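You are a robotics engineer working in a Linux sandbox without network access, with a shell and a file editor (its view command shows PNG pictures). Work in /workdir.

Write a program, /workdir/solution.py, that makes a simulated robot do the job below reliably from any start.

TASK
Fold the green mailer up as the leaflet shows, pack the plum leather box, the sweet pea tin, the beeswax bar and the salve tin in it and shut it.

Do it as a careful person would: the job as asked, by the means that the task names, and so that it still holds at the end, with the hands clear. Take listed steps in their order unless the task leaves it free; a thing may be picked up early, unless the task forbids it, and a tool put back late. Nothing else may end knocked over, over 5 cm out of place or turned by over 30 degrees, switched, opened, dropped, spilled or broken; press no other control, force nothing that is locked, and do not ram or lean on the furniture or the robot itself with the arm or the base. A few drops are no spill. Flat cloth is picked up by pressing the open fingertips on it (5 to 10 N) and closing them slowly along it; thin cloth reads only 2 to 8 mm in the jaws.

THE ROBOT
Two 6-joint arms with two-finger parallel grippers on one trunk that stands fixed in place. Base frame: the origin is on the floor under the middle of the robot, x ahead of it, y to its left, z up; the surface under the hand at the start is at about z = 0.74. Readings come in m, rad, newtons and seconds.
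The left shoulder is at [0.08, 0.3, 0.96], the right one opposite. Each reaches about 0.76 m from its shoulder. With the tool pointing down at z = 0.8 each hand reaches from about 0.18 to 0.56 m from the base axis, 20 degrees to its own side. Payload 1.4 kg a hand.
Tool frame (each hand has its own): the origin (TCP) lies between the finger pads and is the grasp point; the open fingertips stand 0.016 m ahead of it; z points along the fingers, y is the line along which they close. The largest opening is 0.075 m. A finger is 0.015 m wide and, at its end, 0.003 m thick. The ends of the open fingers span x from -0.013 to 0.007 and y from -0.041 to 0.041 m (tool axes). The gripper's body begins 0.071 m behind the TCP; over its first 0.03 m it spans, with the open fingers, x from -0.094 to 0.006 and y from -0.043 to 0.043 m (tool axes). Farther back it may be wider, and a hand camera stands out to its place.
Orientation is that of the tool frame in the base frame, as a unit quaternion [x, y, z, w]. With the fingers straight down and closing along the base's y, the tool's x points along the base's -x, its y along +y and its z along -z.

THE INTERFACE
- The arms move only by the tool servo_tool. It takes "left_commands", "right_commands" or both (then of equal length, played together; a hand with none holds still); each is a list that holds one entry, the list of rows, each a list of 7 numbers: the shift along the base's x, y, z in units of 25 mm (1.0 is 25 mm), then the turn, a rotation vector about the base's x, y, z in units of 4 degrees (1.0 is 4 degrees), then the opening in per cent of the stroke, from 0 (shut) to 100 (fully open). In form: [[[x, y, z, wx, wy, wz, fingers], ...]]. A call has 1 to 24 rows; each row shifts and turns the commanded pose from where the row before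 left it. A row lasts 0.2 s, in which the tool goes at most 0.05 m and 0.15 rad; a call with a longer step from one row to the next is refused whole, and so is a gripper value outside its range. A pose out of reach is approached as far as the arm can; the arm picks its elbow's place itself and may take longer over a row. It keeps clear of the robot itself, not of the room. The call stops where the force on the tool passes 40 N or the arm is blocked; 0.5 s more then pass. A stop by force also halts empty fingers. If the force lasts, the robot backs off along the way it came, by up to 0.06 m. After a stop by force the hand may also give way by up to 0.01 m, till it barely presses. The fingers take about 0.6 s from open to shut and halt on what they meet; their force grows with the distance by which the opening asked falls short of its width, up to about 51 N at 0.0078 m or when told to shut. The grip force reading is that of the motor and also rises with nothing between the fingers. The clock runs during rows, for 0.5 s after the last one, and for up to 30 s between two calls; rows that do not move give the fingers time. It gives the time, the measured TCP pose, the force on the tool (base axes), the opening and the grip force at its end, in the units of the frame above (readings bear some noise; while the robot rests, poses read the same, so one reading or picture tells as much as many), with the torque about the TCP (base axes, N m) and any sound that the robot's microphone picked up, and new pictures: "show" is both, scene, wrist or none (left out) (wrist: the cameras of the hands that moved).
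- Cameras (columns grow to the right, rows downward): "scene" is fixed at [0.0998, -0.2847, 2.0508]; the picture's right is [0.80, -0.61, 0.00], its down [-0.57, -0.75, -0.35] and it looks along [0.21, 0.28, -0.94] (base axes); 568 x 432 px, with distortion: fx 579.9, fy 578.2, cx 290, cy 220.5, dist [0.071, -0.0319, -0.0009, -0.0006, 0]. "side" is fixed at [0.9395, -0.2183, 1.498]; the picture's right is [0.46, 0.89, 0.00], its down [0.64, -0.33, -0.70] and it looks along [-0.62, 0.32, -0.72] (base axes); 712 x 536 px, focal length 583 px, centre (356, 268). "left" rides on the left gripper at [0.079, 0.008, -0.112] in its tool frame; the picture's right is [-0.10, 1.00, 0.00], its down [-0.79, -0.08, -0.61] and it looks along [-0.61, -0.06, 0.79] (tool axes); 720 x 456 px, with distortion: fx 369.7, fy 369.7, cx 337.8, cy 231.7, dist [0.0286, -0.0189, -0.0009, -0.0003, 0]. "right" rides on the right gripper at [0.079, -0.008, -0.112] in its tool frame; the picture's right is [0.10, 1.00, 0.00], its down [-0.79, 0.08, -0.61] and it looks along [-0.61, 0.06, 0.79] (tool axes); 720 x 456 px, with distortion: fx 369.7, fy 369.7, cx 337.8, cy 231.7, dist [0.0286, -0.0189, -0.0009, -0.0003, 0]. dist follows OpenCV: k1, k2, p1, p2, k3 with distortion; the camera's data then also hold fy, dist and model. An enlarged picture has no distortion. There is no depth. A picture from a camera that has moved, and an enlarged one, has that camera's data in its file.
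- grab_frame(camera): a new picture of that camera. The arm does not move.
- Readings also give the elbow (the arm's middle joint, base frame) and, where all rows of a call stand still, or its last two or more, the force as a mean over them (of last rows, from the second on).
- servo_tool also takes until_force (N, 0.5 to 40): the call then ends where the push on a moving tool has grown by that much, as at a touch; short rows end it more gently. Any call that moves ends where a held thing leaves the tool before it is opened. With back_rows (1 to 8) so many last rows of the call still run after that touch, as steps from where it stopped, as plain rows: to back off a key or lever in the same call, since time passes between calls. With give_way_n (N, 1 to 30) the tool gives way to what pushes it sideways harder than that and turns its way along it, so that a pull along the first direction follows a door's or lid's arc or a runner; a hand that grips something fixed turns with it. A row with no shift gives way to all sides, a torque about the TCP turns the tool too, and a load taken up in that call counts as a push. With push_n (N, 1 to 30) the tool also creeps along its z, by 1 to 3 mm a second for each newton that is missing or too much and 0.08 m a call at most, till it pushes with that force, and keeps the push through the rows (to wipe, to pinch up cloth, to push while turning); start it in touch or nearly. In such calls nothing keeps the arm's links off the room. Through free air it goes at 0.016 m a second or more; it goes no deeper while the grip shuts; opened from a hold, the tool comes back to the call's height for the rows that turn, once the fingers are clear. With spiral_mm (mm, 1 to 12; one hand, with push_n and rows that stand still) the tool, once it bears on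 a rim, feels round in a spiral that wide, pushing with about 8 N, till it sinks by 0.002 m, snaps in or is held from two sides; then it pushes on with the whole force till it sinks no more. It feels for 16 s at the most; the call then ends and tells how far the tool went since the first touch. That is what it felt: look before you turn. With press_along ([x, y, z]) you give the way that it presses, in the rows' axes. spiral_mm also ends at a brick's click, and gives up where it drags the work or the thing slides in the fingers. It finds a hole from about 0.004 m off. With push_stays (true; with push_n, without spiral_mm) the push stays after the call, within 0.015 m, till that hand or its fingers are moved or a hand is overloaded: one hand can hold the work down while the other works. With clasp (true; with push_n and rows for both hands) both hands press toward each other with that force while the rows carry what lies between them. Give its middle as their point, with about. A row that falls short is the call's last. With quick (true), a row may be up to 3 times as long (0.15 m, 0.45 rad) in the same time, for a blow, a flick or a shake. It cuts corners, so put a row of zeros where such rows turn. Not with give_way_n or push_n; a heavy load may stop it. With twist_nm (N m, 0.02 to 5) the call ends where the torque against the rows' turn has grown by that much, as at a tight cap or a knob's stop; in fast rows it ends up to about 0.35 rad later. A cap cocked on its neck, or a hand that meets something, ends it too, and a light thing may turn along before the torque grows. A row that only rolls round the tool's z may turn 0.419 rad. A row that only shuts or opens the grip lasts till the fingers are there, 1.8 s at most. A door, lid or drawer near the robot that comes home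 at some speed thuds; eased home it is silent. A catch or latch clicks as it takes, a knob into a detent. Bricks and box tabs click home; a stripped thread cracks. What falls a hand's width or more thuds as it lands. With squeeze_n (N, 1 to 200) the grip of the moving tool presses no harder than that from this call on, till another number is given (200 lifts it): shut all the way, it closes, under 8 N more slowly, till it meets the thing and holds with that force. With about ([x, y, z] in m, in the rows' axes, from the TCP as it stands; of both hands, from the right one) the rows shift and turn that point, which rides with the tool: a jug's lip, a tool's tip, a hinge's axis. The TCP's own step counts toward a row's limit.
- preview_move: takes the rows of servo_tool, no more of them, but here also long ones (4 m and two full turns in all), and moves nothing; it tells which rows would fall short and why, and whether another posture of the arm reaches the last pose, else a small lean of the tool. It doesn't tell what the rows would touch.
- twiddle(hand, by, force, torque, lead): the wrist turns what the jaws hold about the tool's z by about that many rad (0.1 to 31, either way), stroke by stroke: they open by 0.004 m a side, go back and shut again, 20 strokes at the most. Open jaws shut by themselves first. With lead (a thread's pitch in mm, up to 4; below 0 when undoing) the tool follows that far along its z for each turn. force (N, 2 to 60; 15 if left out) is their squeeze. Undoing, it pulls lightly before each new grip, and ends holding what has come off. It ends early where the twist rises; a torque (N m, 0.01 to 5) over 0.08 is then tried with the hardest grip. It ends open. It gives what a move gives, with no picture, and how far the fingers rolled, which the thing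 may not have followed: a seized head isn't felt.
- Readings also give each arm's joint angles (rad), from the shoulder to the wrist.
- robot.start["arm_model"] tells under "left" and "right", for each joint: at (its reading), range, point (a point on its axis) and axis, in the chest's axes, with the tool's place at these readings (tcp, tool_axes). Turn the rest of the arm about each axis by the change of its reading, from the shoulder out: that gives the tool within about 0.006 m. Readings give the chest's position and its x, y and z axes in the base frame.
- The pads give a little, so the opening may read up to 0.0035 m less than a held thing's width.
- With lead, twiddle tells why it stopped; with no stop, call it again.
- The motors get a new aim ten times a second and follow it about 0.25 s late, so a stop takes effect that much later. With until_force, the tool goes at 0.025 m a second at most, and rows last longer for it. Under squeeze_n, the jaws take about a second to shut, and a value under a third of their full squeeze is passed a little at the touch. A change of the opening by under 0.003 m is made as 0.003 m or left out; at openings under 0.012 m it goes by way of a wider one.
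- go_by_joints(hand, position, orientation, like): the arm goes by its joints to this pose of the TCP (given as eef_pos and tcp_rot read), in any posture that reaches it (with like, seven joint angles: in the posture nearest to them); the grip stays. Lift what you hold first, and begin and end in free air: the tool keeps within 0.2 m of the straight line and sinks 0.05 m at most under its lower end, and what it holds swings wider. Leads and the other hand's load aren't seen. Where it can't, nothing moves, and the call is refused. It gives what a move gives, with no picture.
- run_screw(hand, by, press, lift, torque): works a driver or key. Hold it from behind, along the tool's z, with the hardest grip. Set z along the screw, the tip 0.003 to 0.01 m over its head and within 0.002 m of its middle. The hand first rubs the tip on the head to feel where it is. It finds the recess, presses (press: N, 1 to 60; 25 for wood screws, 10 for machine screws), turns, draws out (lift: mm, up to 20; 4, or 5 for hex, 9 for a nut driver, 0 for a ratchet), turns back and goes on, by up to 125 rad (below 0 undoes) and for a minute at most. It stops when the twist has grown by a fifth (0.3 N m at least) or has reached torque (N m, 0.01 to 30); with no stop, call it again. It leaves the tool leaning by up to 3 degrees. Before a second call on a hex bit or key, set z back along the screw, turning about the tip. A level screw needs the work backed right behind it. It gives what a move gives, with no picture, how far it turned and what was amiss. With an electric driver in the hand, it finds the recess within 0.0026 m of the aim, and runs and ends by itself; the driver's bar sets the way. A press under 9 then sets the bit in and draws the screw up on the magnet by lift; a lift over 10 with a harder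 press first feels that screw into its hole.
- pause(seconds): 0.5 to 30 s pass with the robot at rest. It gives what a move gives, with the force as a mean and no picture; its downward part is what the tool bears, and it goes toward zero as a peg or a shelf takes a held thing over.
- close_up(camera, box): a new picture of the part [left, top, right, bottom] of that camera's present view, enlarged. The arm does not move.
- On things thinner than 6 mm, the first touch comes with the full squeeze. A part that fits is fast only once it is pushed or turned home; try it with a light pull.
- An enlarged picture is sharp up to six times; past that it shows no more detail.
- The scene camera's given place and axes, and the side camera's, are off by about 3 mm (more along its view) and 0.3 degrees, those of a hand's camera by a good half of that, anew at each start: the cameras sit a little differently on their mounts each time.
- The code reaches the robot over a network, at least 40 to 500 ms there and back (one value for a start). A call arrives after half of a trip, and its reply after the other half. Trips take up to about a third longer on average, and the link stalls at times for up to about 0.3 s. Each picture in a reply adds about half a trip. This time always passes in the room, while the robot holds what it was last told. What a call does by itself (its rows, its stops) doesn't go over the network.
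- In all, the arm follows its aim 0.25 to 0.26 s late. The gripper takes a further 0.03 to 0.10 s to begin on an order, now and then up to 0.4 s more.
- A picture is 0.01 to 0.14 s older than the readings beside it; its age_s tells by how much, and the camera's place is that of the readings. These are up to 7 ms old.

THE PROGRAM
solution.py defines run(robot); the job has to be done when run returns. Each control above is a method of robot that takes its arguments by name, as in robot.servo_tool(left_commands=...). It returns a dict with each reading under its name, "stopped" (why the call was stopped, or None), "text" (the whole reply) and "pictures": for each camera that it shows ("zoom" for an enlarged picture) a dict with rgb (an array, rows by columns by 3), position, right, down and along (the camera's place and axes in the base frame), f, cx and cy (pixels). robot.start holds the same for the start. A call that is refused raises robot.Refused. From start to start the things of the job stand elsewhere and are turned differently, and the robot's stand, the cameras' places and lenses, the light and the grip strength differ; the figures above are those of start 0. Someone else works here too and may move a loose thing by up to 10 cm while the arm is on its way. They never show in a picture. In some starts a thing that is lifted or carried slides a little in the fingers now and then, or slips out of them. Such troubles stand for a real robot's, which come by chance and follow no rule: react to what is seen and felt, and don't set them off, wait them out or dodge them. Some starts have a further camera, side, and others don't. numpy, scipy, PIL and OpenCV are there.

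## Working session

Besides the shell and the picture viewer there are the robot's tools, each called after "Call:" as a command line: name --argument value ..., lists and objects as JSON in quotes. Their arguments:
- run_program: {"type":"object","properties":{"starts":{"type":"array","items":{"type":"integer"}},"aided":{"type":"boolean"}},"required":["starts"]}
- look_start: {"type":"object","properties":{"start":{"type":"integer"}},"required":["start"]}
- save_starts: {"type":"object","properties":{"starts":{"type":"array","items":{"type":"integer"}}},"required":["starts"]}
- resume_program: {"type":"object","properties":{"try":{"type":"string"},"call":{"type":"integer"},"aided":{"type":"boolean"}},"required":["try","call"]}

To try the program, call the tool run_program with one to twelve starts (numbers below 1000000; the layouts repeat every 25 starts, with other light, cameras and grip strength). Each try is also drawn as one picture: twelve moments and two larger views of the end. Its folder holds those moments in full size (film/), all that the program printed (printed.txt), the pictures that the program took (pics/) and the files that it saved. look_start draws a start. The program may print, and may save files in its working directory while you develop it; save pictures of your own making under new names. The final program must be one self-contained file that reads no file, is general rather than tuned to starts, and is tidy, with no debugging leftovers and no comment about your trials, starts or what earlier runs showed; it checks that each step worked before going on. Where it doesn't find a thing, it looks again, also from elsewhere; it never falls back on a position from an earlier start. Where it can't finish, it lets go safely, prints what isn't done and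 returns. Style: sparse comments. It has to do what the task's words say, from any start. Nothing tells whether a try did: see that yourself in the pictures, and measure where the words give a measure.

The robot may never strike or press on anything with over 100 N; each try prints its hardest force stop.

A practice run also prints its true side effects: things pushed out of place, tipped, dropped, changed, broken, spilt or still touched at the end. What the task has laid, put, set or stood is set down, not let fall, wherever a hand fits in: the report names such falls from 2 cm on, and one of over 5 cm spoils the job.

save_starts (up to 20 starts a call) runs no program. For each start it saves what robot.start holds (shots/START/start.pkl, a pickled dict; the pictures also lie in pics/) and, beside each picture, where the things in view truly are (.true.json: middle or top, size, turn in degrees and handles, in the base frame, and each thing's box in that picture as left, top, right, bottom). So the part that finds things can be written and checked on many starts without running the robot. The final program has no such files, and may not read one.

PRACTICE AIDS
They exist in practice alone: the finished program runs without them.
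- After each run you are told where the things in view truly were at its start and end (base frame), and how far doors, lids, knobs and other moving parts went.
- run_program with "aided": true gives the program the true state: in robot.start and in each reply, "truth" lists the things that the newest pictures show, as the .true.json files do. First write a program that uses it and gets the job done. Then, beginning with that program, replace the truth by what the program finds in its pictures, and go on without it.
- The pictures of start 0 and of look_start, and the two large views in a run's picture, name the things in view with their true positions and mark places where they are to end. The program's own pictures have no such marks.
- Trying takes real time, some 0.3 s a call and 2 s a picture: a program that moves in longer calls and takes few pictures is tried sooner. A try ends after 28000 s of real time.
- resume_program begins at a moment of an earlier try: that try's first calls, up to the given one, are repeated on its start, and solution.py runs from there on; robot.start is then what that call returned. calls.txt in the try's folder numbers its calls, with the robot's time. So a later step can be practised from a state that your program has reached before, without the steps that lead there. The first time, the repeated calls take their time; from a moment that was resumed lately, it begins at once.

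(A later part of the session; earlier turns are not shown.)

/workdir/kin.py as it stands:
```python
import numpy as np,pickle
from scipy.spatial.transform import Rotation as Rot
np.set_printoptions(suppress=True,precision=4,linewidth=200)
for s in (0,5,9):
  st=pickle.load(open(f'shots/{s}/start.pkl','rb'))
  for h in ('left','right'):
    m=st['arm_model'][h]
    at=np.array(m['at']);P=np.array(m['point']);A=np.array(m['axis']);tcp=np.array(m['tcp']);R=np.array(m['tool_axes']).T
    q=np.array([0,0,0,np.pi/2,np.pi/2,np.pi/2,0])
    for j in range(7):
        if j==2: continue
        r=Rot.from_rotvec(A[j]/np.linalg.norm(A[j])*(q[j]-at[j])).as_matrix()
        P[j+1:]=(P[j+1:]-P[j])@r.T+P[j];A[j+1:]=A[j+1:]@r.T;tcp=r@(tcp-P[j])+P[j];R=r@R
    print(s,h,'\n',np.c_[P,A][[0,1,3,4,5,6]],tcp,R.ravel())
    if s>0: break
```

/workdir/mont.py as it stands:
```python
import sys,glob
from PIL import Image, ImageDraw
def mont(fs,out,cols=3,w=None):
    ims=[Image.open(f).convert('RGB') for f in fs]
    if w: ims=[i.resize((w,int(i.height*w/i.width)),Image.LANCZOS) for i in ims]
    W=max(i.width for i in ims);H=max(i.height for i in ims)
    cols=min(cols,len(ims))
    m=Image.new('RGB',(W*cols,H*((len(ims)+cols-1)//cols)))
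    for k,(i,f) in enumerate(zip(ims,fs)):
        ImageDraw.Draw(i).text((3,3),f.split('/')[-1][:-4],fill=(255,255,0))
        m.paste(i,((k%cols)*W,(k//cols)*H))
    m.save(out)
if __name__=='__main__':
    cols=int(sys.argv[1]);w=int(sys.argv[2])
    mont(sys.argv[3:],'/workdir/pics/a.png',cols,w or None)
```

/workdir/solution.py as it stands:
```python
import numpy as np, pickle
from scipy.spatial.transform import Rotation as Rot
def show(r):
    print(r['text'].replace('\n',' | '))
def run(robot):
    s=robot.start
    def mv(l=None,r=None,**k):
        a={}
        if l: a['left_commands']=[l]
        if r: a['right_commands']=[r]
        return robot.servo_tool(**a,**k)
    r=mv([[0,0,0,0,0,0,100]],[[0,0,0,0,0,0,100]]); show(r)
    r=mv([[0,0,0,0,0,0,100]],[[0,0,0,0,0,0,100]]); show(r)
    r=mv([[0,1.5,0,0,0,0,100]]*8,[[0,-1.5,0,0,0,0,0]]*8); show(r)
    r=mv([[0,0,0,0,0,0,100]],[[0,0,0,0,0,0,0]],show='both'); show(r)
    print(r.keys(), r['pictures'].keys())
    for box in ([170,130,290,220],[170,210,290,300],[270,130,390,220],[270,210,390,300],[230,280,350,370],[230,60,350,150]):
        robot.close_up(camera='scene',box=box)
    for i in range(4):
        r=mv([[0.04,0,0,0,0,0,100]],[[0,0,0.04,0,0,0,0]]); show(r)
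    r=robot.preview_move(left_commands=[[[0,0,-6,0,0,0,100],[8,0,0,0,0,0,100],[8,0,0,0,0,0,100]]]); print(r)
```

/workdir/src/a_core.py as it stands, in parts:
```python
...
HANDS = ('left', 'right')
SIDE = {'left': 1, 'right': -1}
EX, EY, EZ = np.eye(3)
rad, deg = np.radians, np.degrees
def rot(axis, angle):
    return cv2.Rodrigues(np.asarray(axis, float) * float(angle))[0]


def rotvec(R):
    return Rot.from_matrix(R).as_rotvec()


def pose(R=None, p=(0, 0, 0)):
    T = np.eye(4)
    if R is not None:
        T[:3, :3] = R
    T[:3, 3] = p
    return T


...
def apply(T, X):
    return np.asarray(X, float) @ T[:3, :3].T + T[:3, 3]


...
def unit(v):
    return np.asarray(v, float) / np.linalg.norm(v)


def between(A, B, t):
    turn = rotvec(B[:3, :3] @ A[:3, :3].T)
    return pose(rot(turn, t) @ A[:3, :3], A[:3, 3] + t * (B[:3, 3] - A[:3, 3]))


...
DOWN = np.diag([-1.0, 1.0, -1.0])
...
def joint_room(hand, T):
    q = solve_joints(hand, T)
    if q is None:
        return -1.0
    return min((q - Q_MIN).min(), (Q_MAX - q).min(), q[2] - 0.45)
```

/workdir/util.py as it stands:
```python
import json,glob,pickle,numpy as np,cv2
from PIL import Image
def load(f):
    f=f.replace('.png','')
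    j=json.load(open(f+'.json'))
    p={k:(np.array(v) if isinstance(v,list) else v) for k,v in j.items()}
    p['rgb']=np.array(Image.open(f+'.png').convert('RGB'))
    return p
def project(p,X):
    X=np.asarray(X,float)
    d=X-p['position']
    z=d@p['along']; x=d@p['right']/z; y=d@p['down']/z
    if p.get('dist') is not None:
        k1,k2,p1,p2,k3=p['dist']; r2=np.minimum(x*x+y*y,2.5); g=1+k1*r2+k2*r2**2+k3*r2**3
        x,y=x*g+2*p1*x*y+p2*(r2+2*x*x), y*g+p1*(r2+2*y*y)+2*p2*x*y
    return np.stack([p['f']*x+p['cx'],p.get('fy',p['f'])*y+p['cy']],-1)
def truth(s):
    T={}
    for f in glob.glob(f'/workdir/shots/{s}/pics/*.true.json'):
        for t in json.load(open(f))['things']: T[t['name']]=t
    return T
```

```bash
cd /workdir; cat > src/x_base.py <<'E'
import pickle, os
np.set_printoptions(suppress=True, precision=4, linewidth=200)
LOG = open('log.txt', 'w')
def log(*a):
    print(*a, file=LOG, flush=True)

def tool(down, across):
    """rotation with z along down and x toward across"""
    z = unit(down); x = unit(np.asarray(across, float) - z * (z @ across))
    return np.c_[x, np.cross(z, x), z]

class X:
    def __init__(s, robot):
        s.robot = robot; s.r = robot.start; s.n = 0
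        s.cmd = {h: s.read(h) for h in HANDS}
        s.grip = {h: min(100, s.r[h + '_finger_gap'] / 0.00075) for h in HANDS}
        s.rec = []
    def read(s, h):
        return pose(Rot.from_quat(s.r[h + '_tcp_rot']).as_matrix(), s.r[h + '_eef_pos'])
    def call(s, name, **k):
        r = getattr(s.robot, name)(**k); s.n += 1
        if 'left_eef_pos' in r: s.r = r
        s.rec.append((s.n, name, {a: b for a, b in r.items() if a != 'pictures'}, {h: s.cmd[h].copy() for h in HANDS}))
        return r
    def save(s):
        pickle.dump(s.rec, open('rec.pkl', 'wb'))
    def move(s, left=None, right=None, gl=None, gr=None, step=0.03, turn=0.13, rest=0, **k):
        """left/right: pose or list of poses"""
        goal = {'left': left, 'right': right}; g = {'left': gl, 'right': gr}
        goal = {h: (v if isinstance(v, list) else [v]) for h, v in goal.items() if v is not None}
        for h in HANDS:
            if g[h] is not None:
                s.grip[h] = g[h]
                if h not in goal: goal[h] = [s.cmd[h]]
        m = max(len(v) for v in goal.values())
        at = {h: s.cmd[h] for h in goal}; P = {h: [] for h in goal}
        for i in range(m):
            to = {h: v[min(i, len(v) - 1)] for h, v in goal.items()}
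            n = max(max(np.linalg.norm(to[h][:3, 3] - at[h][:3, 3]) / step, np.linalg.norm(rotvec(to[h][:3, :3] @ at[h][:3, :3].T)) / turn) for h in goal)
            n = max(1, int(np.ceil(n - 1e-6)))
            for h in goal:
                P[h] += [between(at[h], to[h], (j + 1) / n) for j in range(n)]
            at = to
        for h in goal: P[h] += [P[h][-1]] * rest
        N = len(P[h]); show = k.pop('show', None)
        for a in range(0, N, 24):
            args = {}
            for h in goal:
                rows = []
                for T in P[h][a:a + 24]:
                    c = s.cmd[h]
                    rows.append([*((T[:3, 3] - c[:3, 3]) / 0.025), *(deg(rotvec(T[:3, :3] @ c[:3, :3].T)) / 4), s.grip[h]])
                    s.cmd[h] = T
                args[h + '_commands'] = [[[float(x) for x in r] for r in rows]]
            if show and a + 24 >= N: args['show'] = show
            r = s.call('servo_tool', **args, **k)
            extra = [l for l in r['text'].split('\n') if not l.startswith(('time', 'left_', 'right_', 'chest', 'left joints', 'right joints', 'truth')) and l]
            log(s.n, 't', r['time'], *[f"{h[0]} p{np.array(r[h+'_eef_pos'])} e{((s.read(h)[:3,3]-s.cmd[h][:3,3])*1000).round(1)} r{deg(rotvec(s.read(h)[:3,:3]@s.cmd[h][:3,:3].T)).round(1)} F{r[h+'_ft_force']} g{r[h+'_finger_gap']}" for h in goal], r['stopped'] or '', extra or '')
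            if r['stopped']:
                for h in goal: s.cmd[h] = s.read(h)
                break
        return r
    def zoom(s, cam, X, size):
        p = s.robot.start['pictures'][cam] if cam in s.robot.start['pictures'] else CAMS[cam]
        d = np.asarray(X) - p['position']; z = d @ p['along']
        u = p['cx'] + p['f'] * d @ p['right'] / z; v = p['cy'] + p['f'] * d @ p['down'] / z
        H, W = (432, 568) if cam == 'scene' else (536, 712)
        w = min(W, p['f'] * size / z); h = w * H / W
        u = np.clip(u, w / 2, W - w / 2); v = np.clip(v, h / 2, H - h / 2)
        return s.call('close_up', camera=cam, box=[int(u - w / 2), int(v - h / 2), int(u + w / 2), int(v + h / 2)])
    def angles(s, r):
        a = {t['name'][13:]: t['now'] for t in r.get('truth', []) if 'now' in t}
        m = [(t['centre'], t['yaw'], t['tilt']) for t in r.get('truth', []) if t['name'] == 'green mailer']
        log('   TRUTH', s.n, m, {k: round(v) for k, v in a.items()})
        return a
E
cat > exp.py <<'E'
def run(robot):
    try: log(os.getcwd(), os.listdir('.'), os.path.exists('/workdir/kin.py'))
    except Exception as e: log(e)
    x=X(robot)
    side=robot.start['pictures']['side']
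    x.move(pose(DOWN,(.3,.42,1.0)),pose(DOWN,(.3,-.42,1.0)))
    # gripper portraits
    P=np.array([.36,.2,.9])
    v=unit(P-side['position'])
    for g,R in ((100,DOWN),(100,rot(EZ,-np.pi/2)@DOWN),(0,rot(EZ,-np.pi/2)@DOWN),(0,rot(EX,rad(-40))@DOWN),(0,rot(EX,rad(-40))@rot(EZ,-np.pi/2)@DOWN),(40,rot(EX,rad(-40))@rot(EZ,-np.pi/2)@DOWN)):
        x.move(pose(R,P),gl=g,rest=3)
        x.zoom('side',P-R[:,2]*.07,.36)
        x.zoom('side',P-R[:,2]*.02,.14)
    x.move(pose(DOWN,(.3,.42,1.0)),gl=100)
    rng=np.random.default_rng(0)
    for h in HANDS:
        s=SIDE[h]
        for i in range(22):
            while True:
                R=rot(EZ,rng.uniform(-1.6,1.6))@DOWN
                R=rot(EX,-s*rng.uniform(-.3,.9))@rot(EY,rng.uniform(-.7,.1))@R
                p=np.array([rng.uniform(.27,.5),.05+s*rng.uniform(-.05,.22),rng.uniform(.82,.92)])
                T=pose(R,p)
                c=apply(T,(.079,0,-.112));d=R@np.array([-.4,0,.92]);hit=c+d*(.74-c[2])/d[2]
                if joint_room(h,T)>.1 and d[2]<-.5 and np.linalg.norm(hit[:2]-(.42,.05))<.15 and apply(T,(-.094,0,-.07))[2]>.8 and c[2]>.85: break
            mid=between(x.cmd[h],T,.5)
            x.move(**{h:T},rest=3,show='wrist')
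        x.move(**{h:pose(DOWN,(.3,s*.42,1.0))})
    x.save()
E
cat > mk.sh <<'E'
#!/bin/bash
cat src/a_core.py src/x_base.py $@ > solution.py
E
chmod +x mk.sh; ./mk.sh exp.py
```

```text
(no output)
```

Call:
run_program --starts '[2]'

```text
start 2: the program ran to its end; ended at 200 s after 67 calls; force stops 0; side effects: none; picture: runs/005_start2/film.png
truly, at the start (base frame, m): green mailer middle [0.376, 0.053, 0.741], turned -93.0 degrees; plum leather box middle [0.579, -0.196, 0.749], turned 85.0 degrees; green mailer inside top [0.38, 0.053, 0.743], turned -93.0 degrees; sweet pea tin middle [0.381, 0.348, 0.748], turned 174.0 degrees; beeswax bar middle [0.437, 0.411, 0.748], turned 12.0 degrees; salve tin middle [0.448, -0.283, 0.749], turned 20.0 degrees; green mailer right outer wall middle [0.369, -0.089, 0.741], turned to 0.0 degrees (shut 90.0, open 0.0); green mailer right front ear middle [0.27, -0.076, 0.741], turned to -0.0 degrees (shut 90.0, open 0.0); green mailer right wall top middle [0.367, -0.126, 0.741], turned to 0.0 degrees (shut 90.0, open 0.0); green mailer right inner wall middle [0.365, -0.163, 0.741], turned to 0.0 degrees (shut 90.0, open 0.0); green mailer right back ear middle [0.468, -0.087, 0.741], turned to 0.0 degrees (shut 90.0, open 0.0); green mailer front wall middle [0.276, 0.058, 0.741], turned to 0.0 degrees (shut 90.0, open 0.0); green mailer left front ear middle [0.284, 0.193, 0.741], turned to -0.0 degrees (shut 90.0, open 0.0); green mailer left outer wall middle [0.384, 0.196, 0.741], turned to 0.0 degrees (shut 90.0, open 0.0); green mailer left wall top middle [0.386, 0.233, 0.741], turned to 0.0 degrees (shut 90.0, open 0.0); green mailer back wall middle [0.477, 0.048, 0.741],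 turned to -0.0 degrees (shut 90.0, open 0.0)
truly, at the end (base frame, m): green mailer middle [0.376, 0.053, 0.741], turned -93.0 degrees; plum leather box middle [0.579, -0.196, 0.749], turned 85.0 degrees; green mailer inside top [0.38, 0.053, 0.743], turned -93.0 degrees; sweet pea tin middle [0.381, 0.348, 0.748], turned 174.0 degrees; beeswax bar middle [0.437, 0.411, 0.748], turned 12.0 degrees; salve tin middle [0.448, -0.283, 0.749], turned 20.0 degrees; green mailer left inner wall middle [0.387, 0.27, 0.741], turned to 0.0 degrees (shut 90.0, open 0.0); leaflet middle [0.421, -0.65, 0.873], turned 90.0 degrees; green mailer left wall top middle [0.386, 0.233, 0.741], turned to 0.0 degrees (shut 90.0, open 0.0); green mailer left front ear middle [0.284, 0.193, 0.741], turned to -0.0 degrees (shut 90.0, open 0.0); green mailer left outer wall middle [0.384, 0.196, 0.741], turned to 0.0 degrees (shut 90.0, open 0.0); green mailer right inner wall middle [0.365, -0.163, 0.741], turned to 0.0 degrees (shut 90.0, open 0.0); pusher block middle [0.6, -0.36, 0.76], turned 90.0 degrees; green mailer right wall top middle [0.367, -0.126, 0.741], turned to 0.0 degrees (shut 90.0, open 0.0); green mailer left back ear middle [0.482, 0.183, 0.741], turned to 0.0 degrees (shut 90.0, open 0.0); follower disc middle [0.6, -0.46, 0.753], turned 90.0 degrees
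truly, parts that move: green mailer right outer wall turns from 90 (shut) to 0 (open) degrees: 0 at the start, 0 to 0 on the way, 0 at the end; green mailer right front ear turns from 90 (shut) to 0 (open) degrees: -0 at the start, -0 to -0 on the way, -0 at the end; green mailer right wall top turns from 90 (shut) to 0 (open) degrees: 0 at the start, 0 to 0 on the way, 0 at the end; green mailer right inner wall turns from 90 (shut) to 0 (open) degrees: 0 at the start, 0 to 0 on the way, 0 at the end; green mailer right back ear turns from 90 (shut) to 0 (open) degrees: 0 at the start, 0 to 0 on the way, 0 at the end; green mailer front wall turns from 90 (shut) to 0 (open) degrees: 0 at the start, 0 to 0 on the way, 0 at the end; green mailer left front ear turns from 90 (shut) to 0 (open) degrees: -0 at the start, -0 to -0 on the way, -0 at the end; green mailer left outer wall turns from 90 (shut) to 0 (open) degrees: 0 at the start, 0 to 0 on the way, 0 at the end
```

```bash
cd /workdir; ls runs/005_start2; head -16 runs/005_start2/log.txt; python3 mont.py 3 640 $(ls runs/005_start2/pics/*zoom.png | sed -n '1p;2p;3p;5p;7p;8p;9p;10p;12p')
```

```text
calls.txt
film
film.png
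log.txt
pics
printed.txt
rec.pkl
solution.py
/workdir/runs/005_start2 ['log.txt', '.link', 'solution.py', 'printed.txt', 'pics'] True
1 t 3.2 l p[0.2939 0.4134 1.0006] e[-6.1 -6.6  0.6] r[-0.1  0.5  1.5] F[-3.1, -1.7, -1.5] g0.0751 r p[ 0.2987 -0.4175  0.9973] e[-1.3  2.5 -2.7] r[-0.7 -0.1 -1.6] F[-4.2, 0.9, -2.7] g0.0751  
2 t 6.5 l p[0.3525 0.2031 0.9023] e[-7.5  3.1  2.3] r[-0.3  0.6 -0.2] F[-5.1, 2.2, -0.6] g0.0751  
5 t 11.5 l p[0.3599 0.2007 0.8967] e[-0.1  0.7 -3.3] r[0.  1.1 1.5] F[4.4, -2.2, -0.1] g0.0751  
8 t 14.9 l p[0.36   0.2    0.8971] e[ 0.   0.  -2.9] r[-0.   1.1  0.8] F[3.0, -1.6, -0.6] g0.0  
11 t 19.9 l p[0.3597 0.2012 0.8949] e[-0.3  1.2 -5.1] r[ 1.1  0.7 -0.7] F[4.6, 0.5, 0.6] g0.0  
14 t 25.1 l p[0.3612 0.2039 0.8971] e[ 1.2  3.9 -2.9] r[0.7 1.4 0.7] F[4.1, 0.6, 1.1] g0.0  
17 t 28.4 l p[0.3613 0.2048 0.8965] e[ 1.3  4.8 -3.5] r[0.9 1.5 0.9] F[0.4, 0.2, 1.2] g0.0301  
20 t 32.8 l p[0.3029 0.4152 0.9982] e[ 2.9 -4.8 -1.8] r[-1.  -1.7 -2.2] F[-3.3, -1.8, -2.6] g0.0749  
21 t 36.4 l p[0.3574 0.1578 0.8579] e[5.1 3.5 5.7] r[ 1.  -1.7 -0.1] F[0.8, 0.4, 2.0] g0.0749  
22 t 39.8 l p[0.452  0.0611 0.8306] e[-1.2 -1.2  5.4] r[-1.3 -0.2  0.6] F[-6.3, 4.9, 0.9] g0.0749  
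23 t 44.6 l p[0.3843 0.1418 0.8946] e[-0.1 -1.1 -4. ] r[ 1.3  0.6 -1. ] F[3.7, -1.3, 0.6] g0.0749  
24 t 47.3 l p[0.3969 0.1168 0.9153] e[ 2.9 -2.7  2.2] r[0.7 0.1 0.5] F[2.5, -0.3, 0.1] g0.0749  
25 t 52.9 l p[0.2756 0.1914 0.8222] e[-0.9 -2.8  0.6] r[-0.5  1.2  0.4] F[3.6, 1.3, 0.2] g0.0749  
26 t 56.3 l p[0.3994 0.0693 0.8496] e[ 0.1 -0.6  5.4] r[-1.  -0.6 -0.4] F[-3.8, 3.2, 0.5] g0.0749  
27 t 59.9 l p[0.419  0.0727 0.8828] e[-1.1 -1.2 -7.5] r[0.3 1.5 0.3] F[4.1, -3.0, -0.4] g0.0749  
```

View /workdir/pics/a.png

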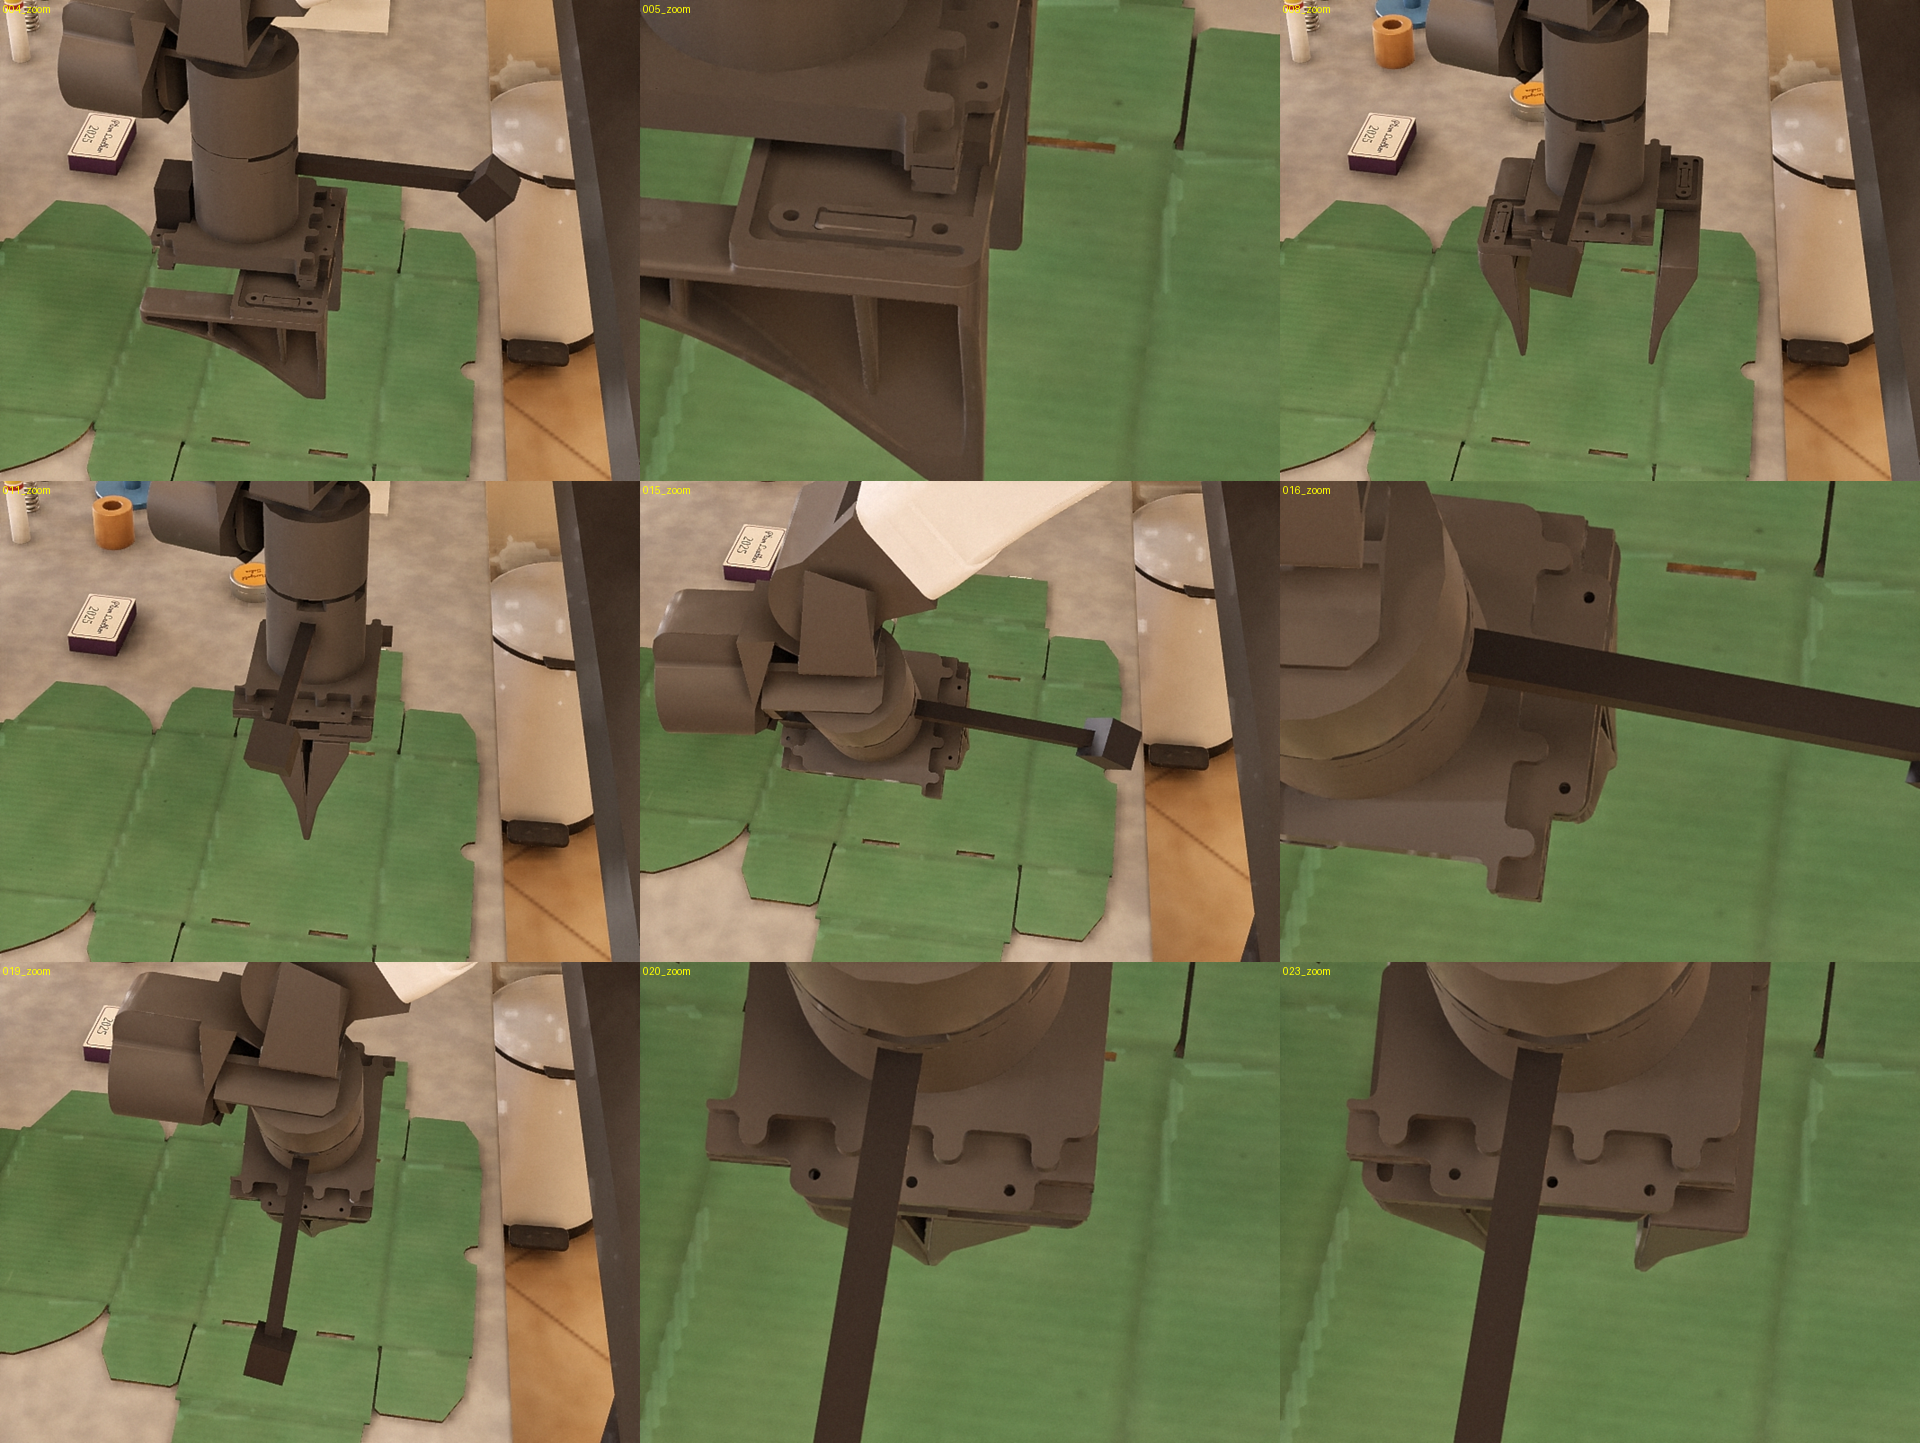

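```bash
cd /workdir; python3 - <<'E'
from util import *
ims=[]
import glob
fs=['shots/%d/pics/000_%s.png'%(s,c) for s,c in ((0,'right'),(4,'left'),(8,'right'),(11,'left'),(12,'scene'),(9,'scene'),(17,'side'),(22,'right'),(23,'scene'))]
for f in fs:
    a=cv2.GaussianBlur(load(f)['rgb'].astype(np.float32),(0,0),.7)
    g=(a[...,1]-np.maximum(a[...,0],a[...,2]))/(a.max(-1)+12)
    l=a.max(-1)
    o=np.zeros(a.shape,np.uint8);o[...,1]=np.clip(g*800,0,255);o[...,0]=np.clip(-g*800,0,255);o[...,2]=l
    ims.append(cv2.resize(o,(600,400)))
Image.fromarray(np.vstack([np.hstack(ims[i:i+3]) for i in (0,3,6)])).save('pics/a.png')
for s in range(25):
  for c in ('scene','left','right','side'):
    a=load(f'shots/{s}/pics/000_{c}.png')['rgb'].astype(np.float32)
    g=(a[...,1]-np.maximum(a[...,0],a[...,2]))/(a.max(-1)+12)
    print(c[:2],np.median(a[g>.12],0).astype(int),round(float(np.median(g[g>.12])),2),end=' ')
  print()
E
```

```text
sc [69 93 58] 0.23 le [ 75 103  65] 0.24 ri [ 76 104  68] 0.23 si [68 94 59] 0.25 
sc [ 75 104  65] 0.25 le [ 76 103  63] 0.23 ri [ 90 121  75] 0.23 si [72 96 58] 0.22 
sc [ 85 112  68] 0.22 le [ 91 115  68] 0.19 ri [ 94 121  73] 0.2 si [ 91 113  66] 0.17 
sc [ 96 125  84] 0.21 le [ 93 117  73] 0.18 ri [113 141  87] 0.18 si [100 121  75] 0.15 
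sc [71 95 56] 0.22 le [ 76 101  61] 0.22 ri [ 74 106  67] 0.26 si [67 92 54] 0.23 
sc [68 88 50] 0.2 le [72 98 60] 0.24 ri [ 85 113  69] 0.22 si [71 94 56] 0.22 
sc [76 98 60] 0.21 le [67 88 53] 0.21 ri [ 86 114  71] 0.22 si [76 98 61] 0.2 
sc [ 79 105  64] 0.22 le [ 64 119  90] 0.22 ri [ 96 123  75] 0.2 si [107 137  84] 0.2 
sc [ 82 104  63] 0.19 le [ 88 110  67] 0.18 ri [ 92 116  72] 0.19 si [ 98 123  73] 0.19 
sc [70 88 51] 0.18 le [68 87 50] 0.19 ri [ 86 113  70] 0.21 si [76 97 57] 0.19 
sc [73 94 54] 0.2 le [ 86 115  71] 0.23 ri [ 90 116  70] 0.2 si [ 75 100  61] 0.22 
sc [ 76 105  64] 0.25 le [ 86 113  69] 0.22 ri [ 82 111  69] 0.23 si [ 82 105  63] 0.2 
sc [71 97 57] 0.23 le [ 77 105  63] 0.24 ri [ 78 106  64] 0.24 si [ 88 110  64] 0.18 
sc [ 83 108  65] 0.21 le [ 89 116  70] 0.21 ri [71 97 59] 0.24 si [ 82 108  67] 0.22 
sc [62 86 53] 0.25 le [64 92 56] 0.26 ri [ 78 109  67] 0.25 si [68 93 58] 0.24 
sc [ 96 126  78] 0.22 le [ 80 106  66] 0.22 ri [ 94 115  70] 0.17 si [ 90 122  77] 0.24 
sc [65 89 51] 0.23 le [ 82 111  66] 0.23 ri [81 99 55] 0.15 si [71 93 52] 0.21 
sc [ 75 102  62] 0.24 le [ 90 120  73] 0.23 ri [ 92 125  77] 0.24 si [ 85 118  75] 0.25 
sc [69 92 57] 0.22 le [64 85 51] 0.21 ri [ 92 118  74] 0.2 si [ 84 110  68] 0.22 
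sc [ 74 101  62] 0.23 le [ 85 111  68] 0.21 ri [75 97 60] 0.21 si [ 88 113  67] 0.2 
sc [73 92 53] 0.18 le [60 78 45] 0.19 ri [76 96 58] 0.19 si [68 89 52] 0.21 
sc [ 81 108  68] 0.24 le [ 76 105  66] 0.24 ri [ 73 100  62] 0.24 si [76 98 57] 0.2 
sc [ 78 101  62] 0.2 le [ 79 106  66] 0.22 ri [ 84 111  69] 0.22 si [ 90 111  66] 0.17 
sc [ 84 107  65] 0.19 le [ 89 118  75] 0.23 ri [ 86 111  69] 0.2 si [103 133  81] 0.2 
sc [ 89 117  71] 0.21 le [ 79 106  66] 0.23 ri [ 89 118  72] 0.22 si [ 97 126  77] 0.21 
```

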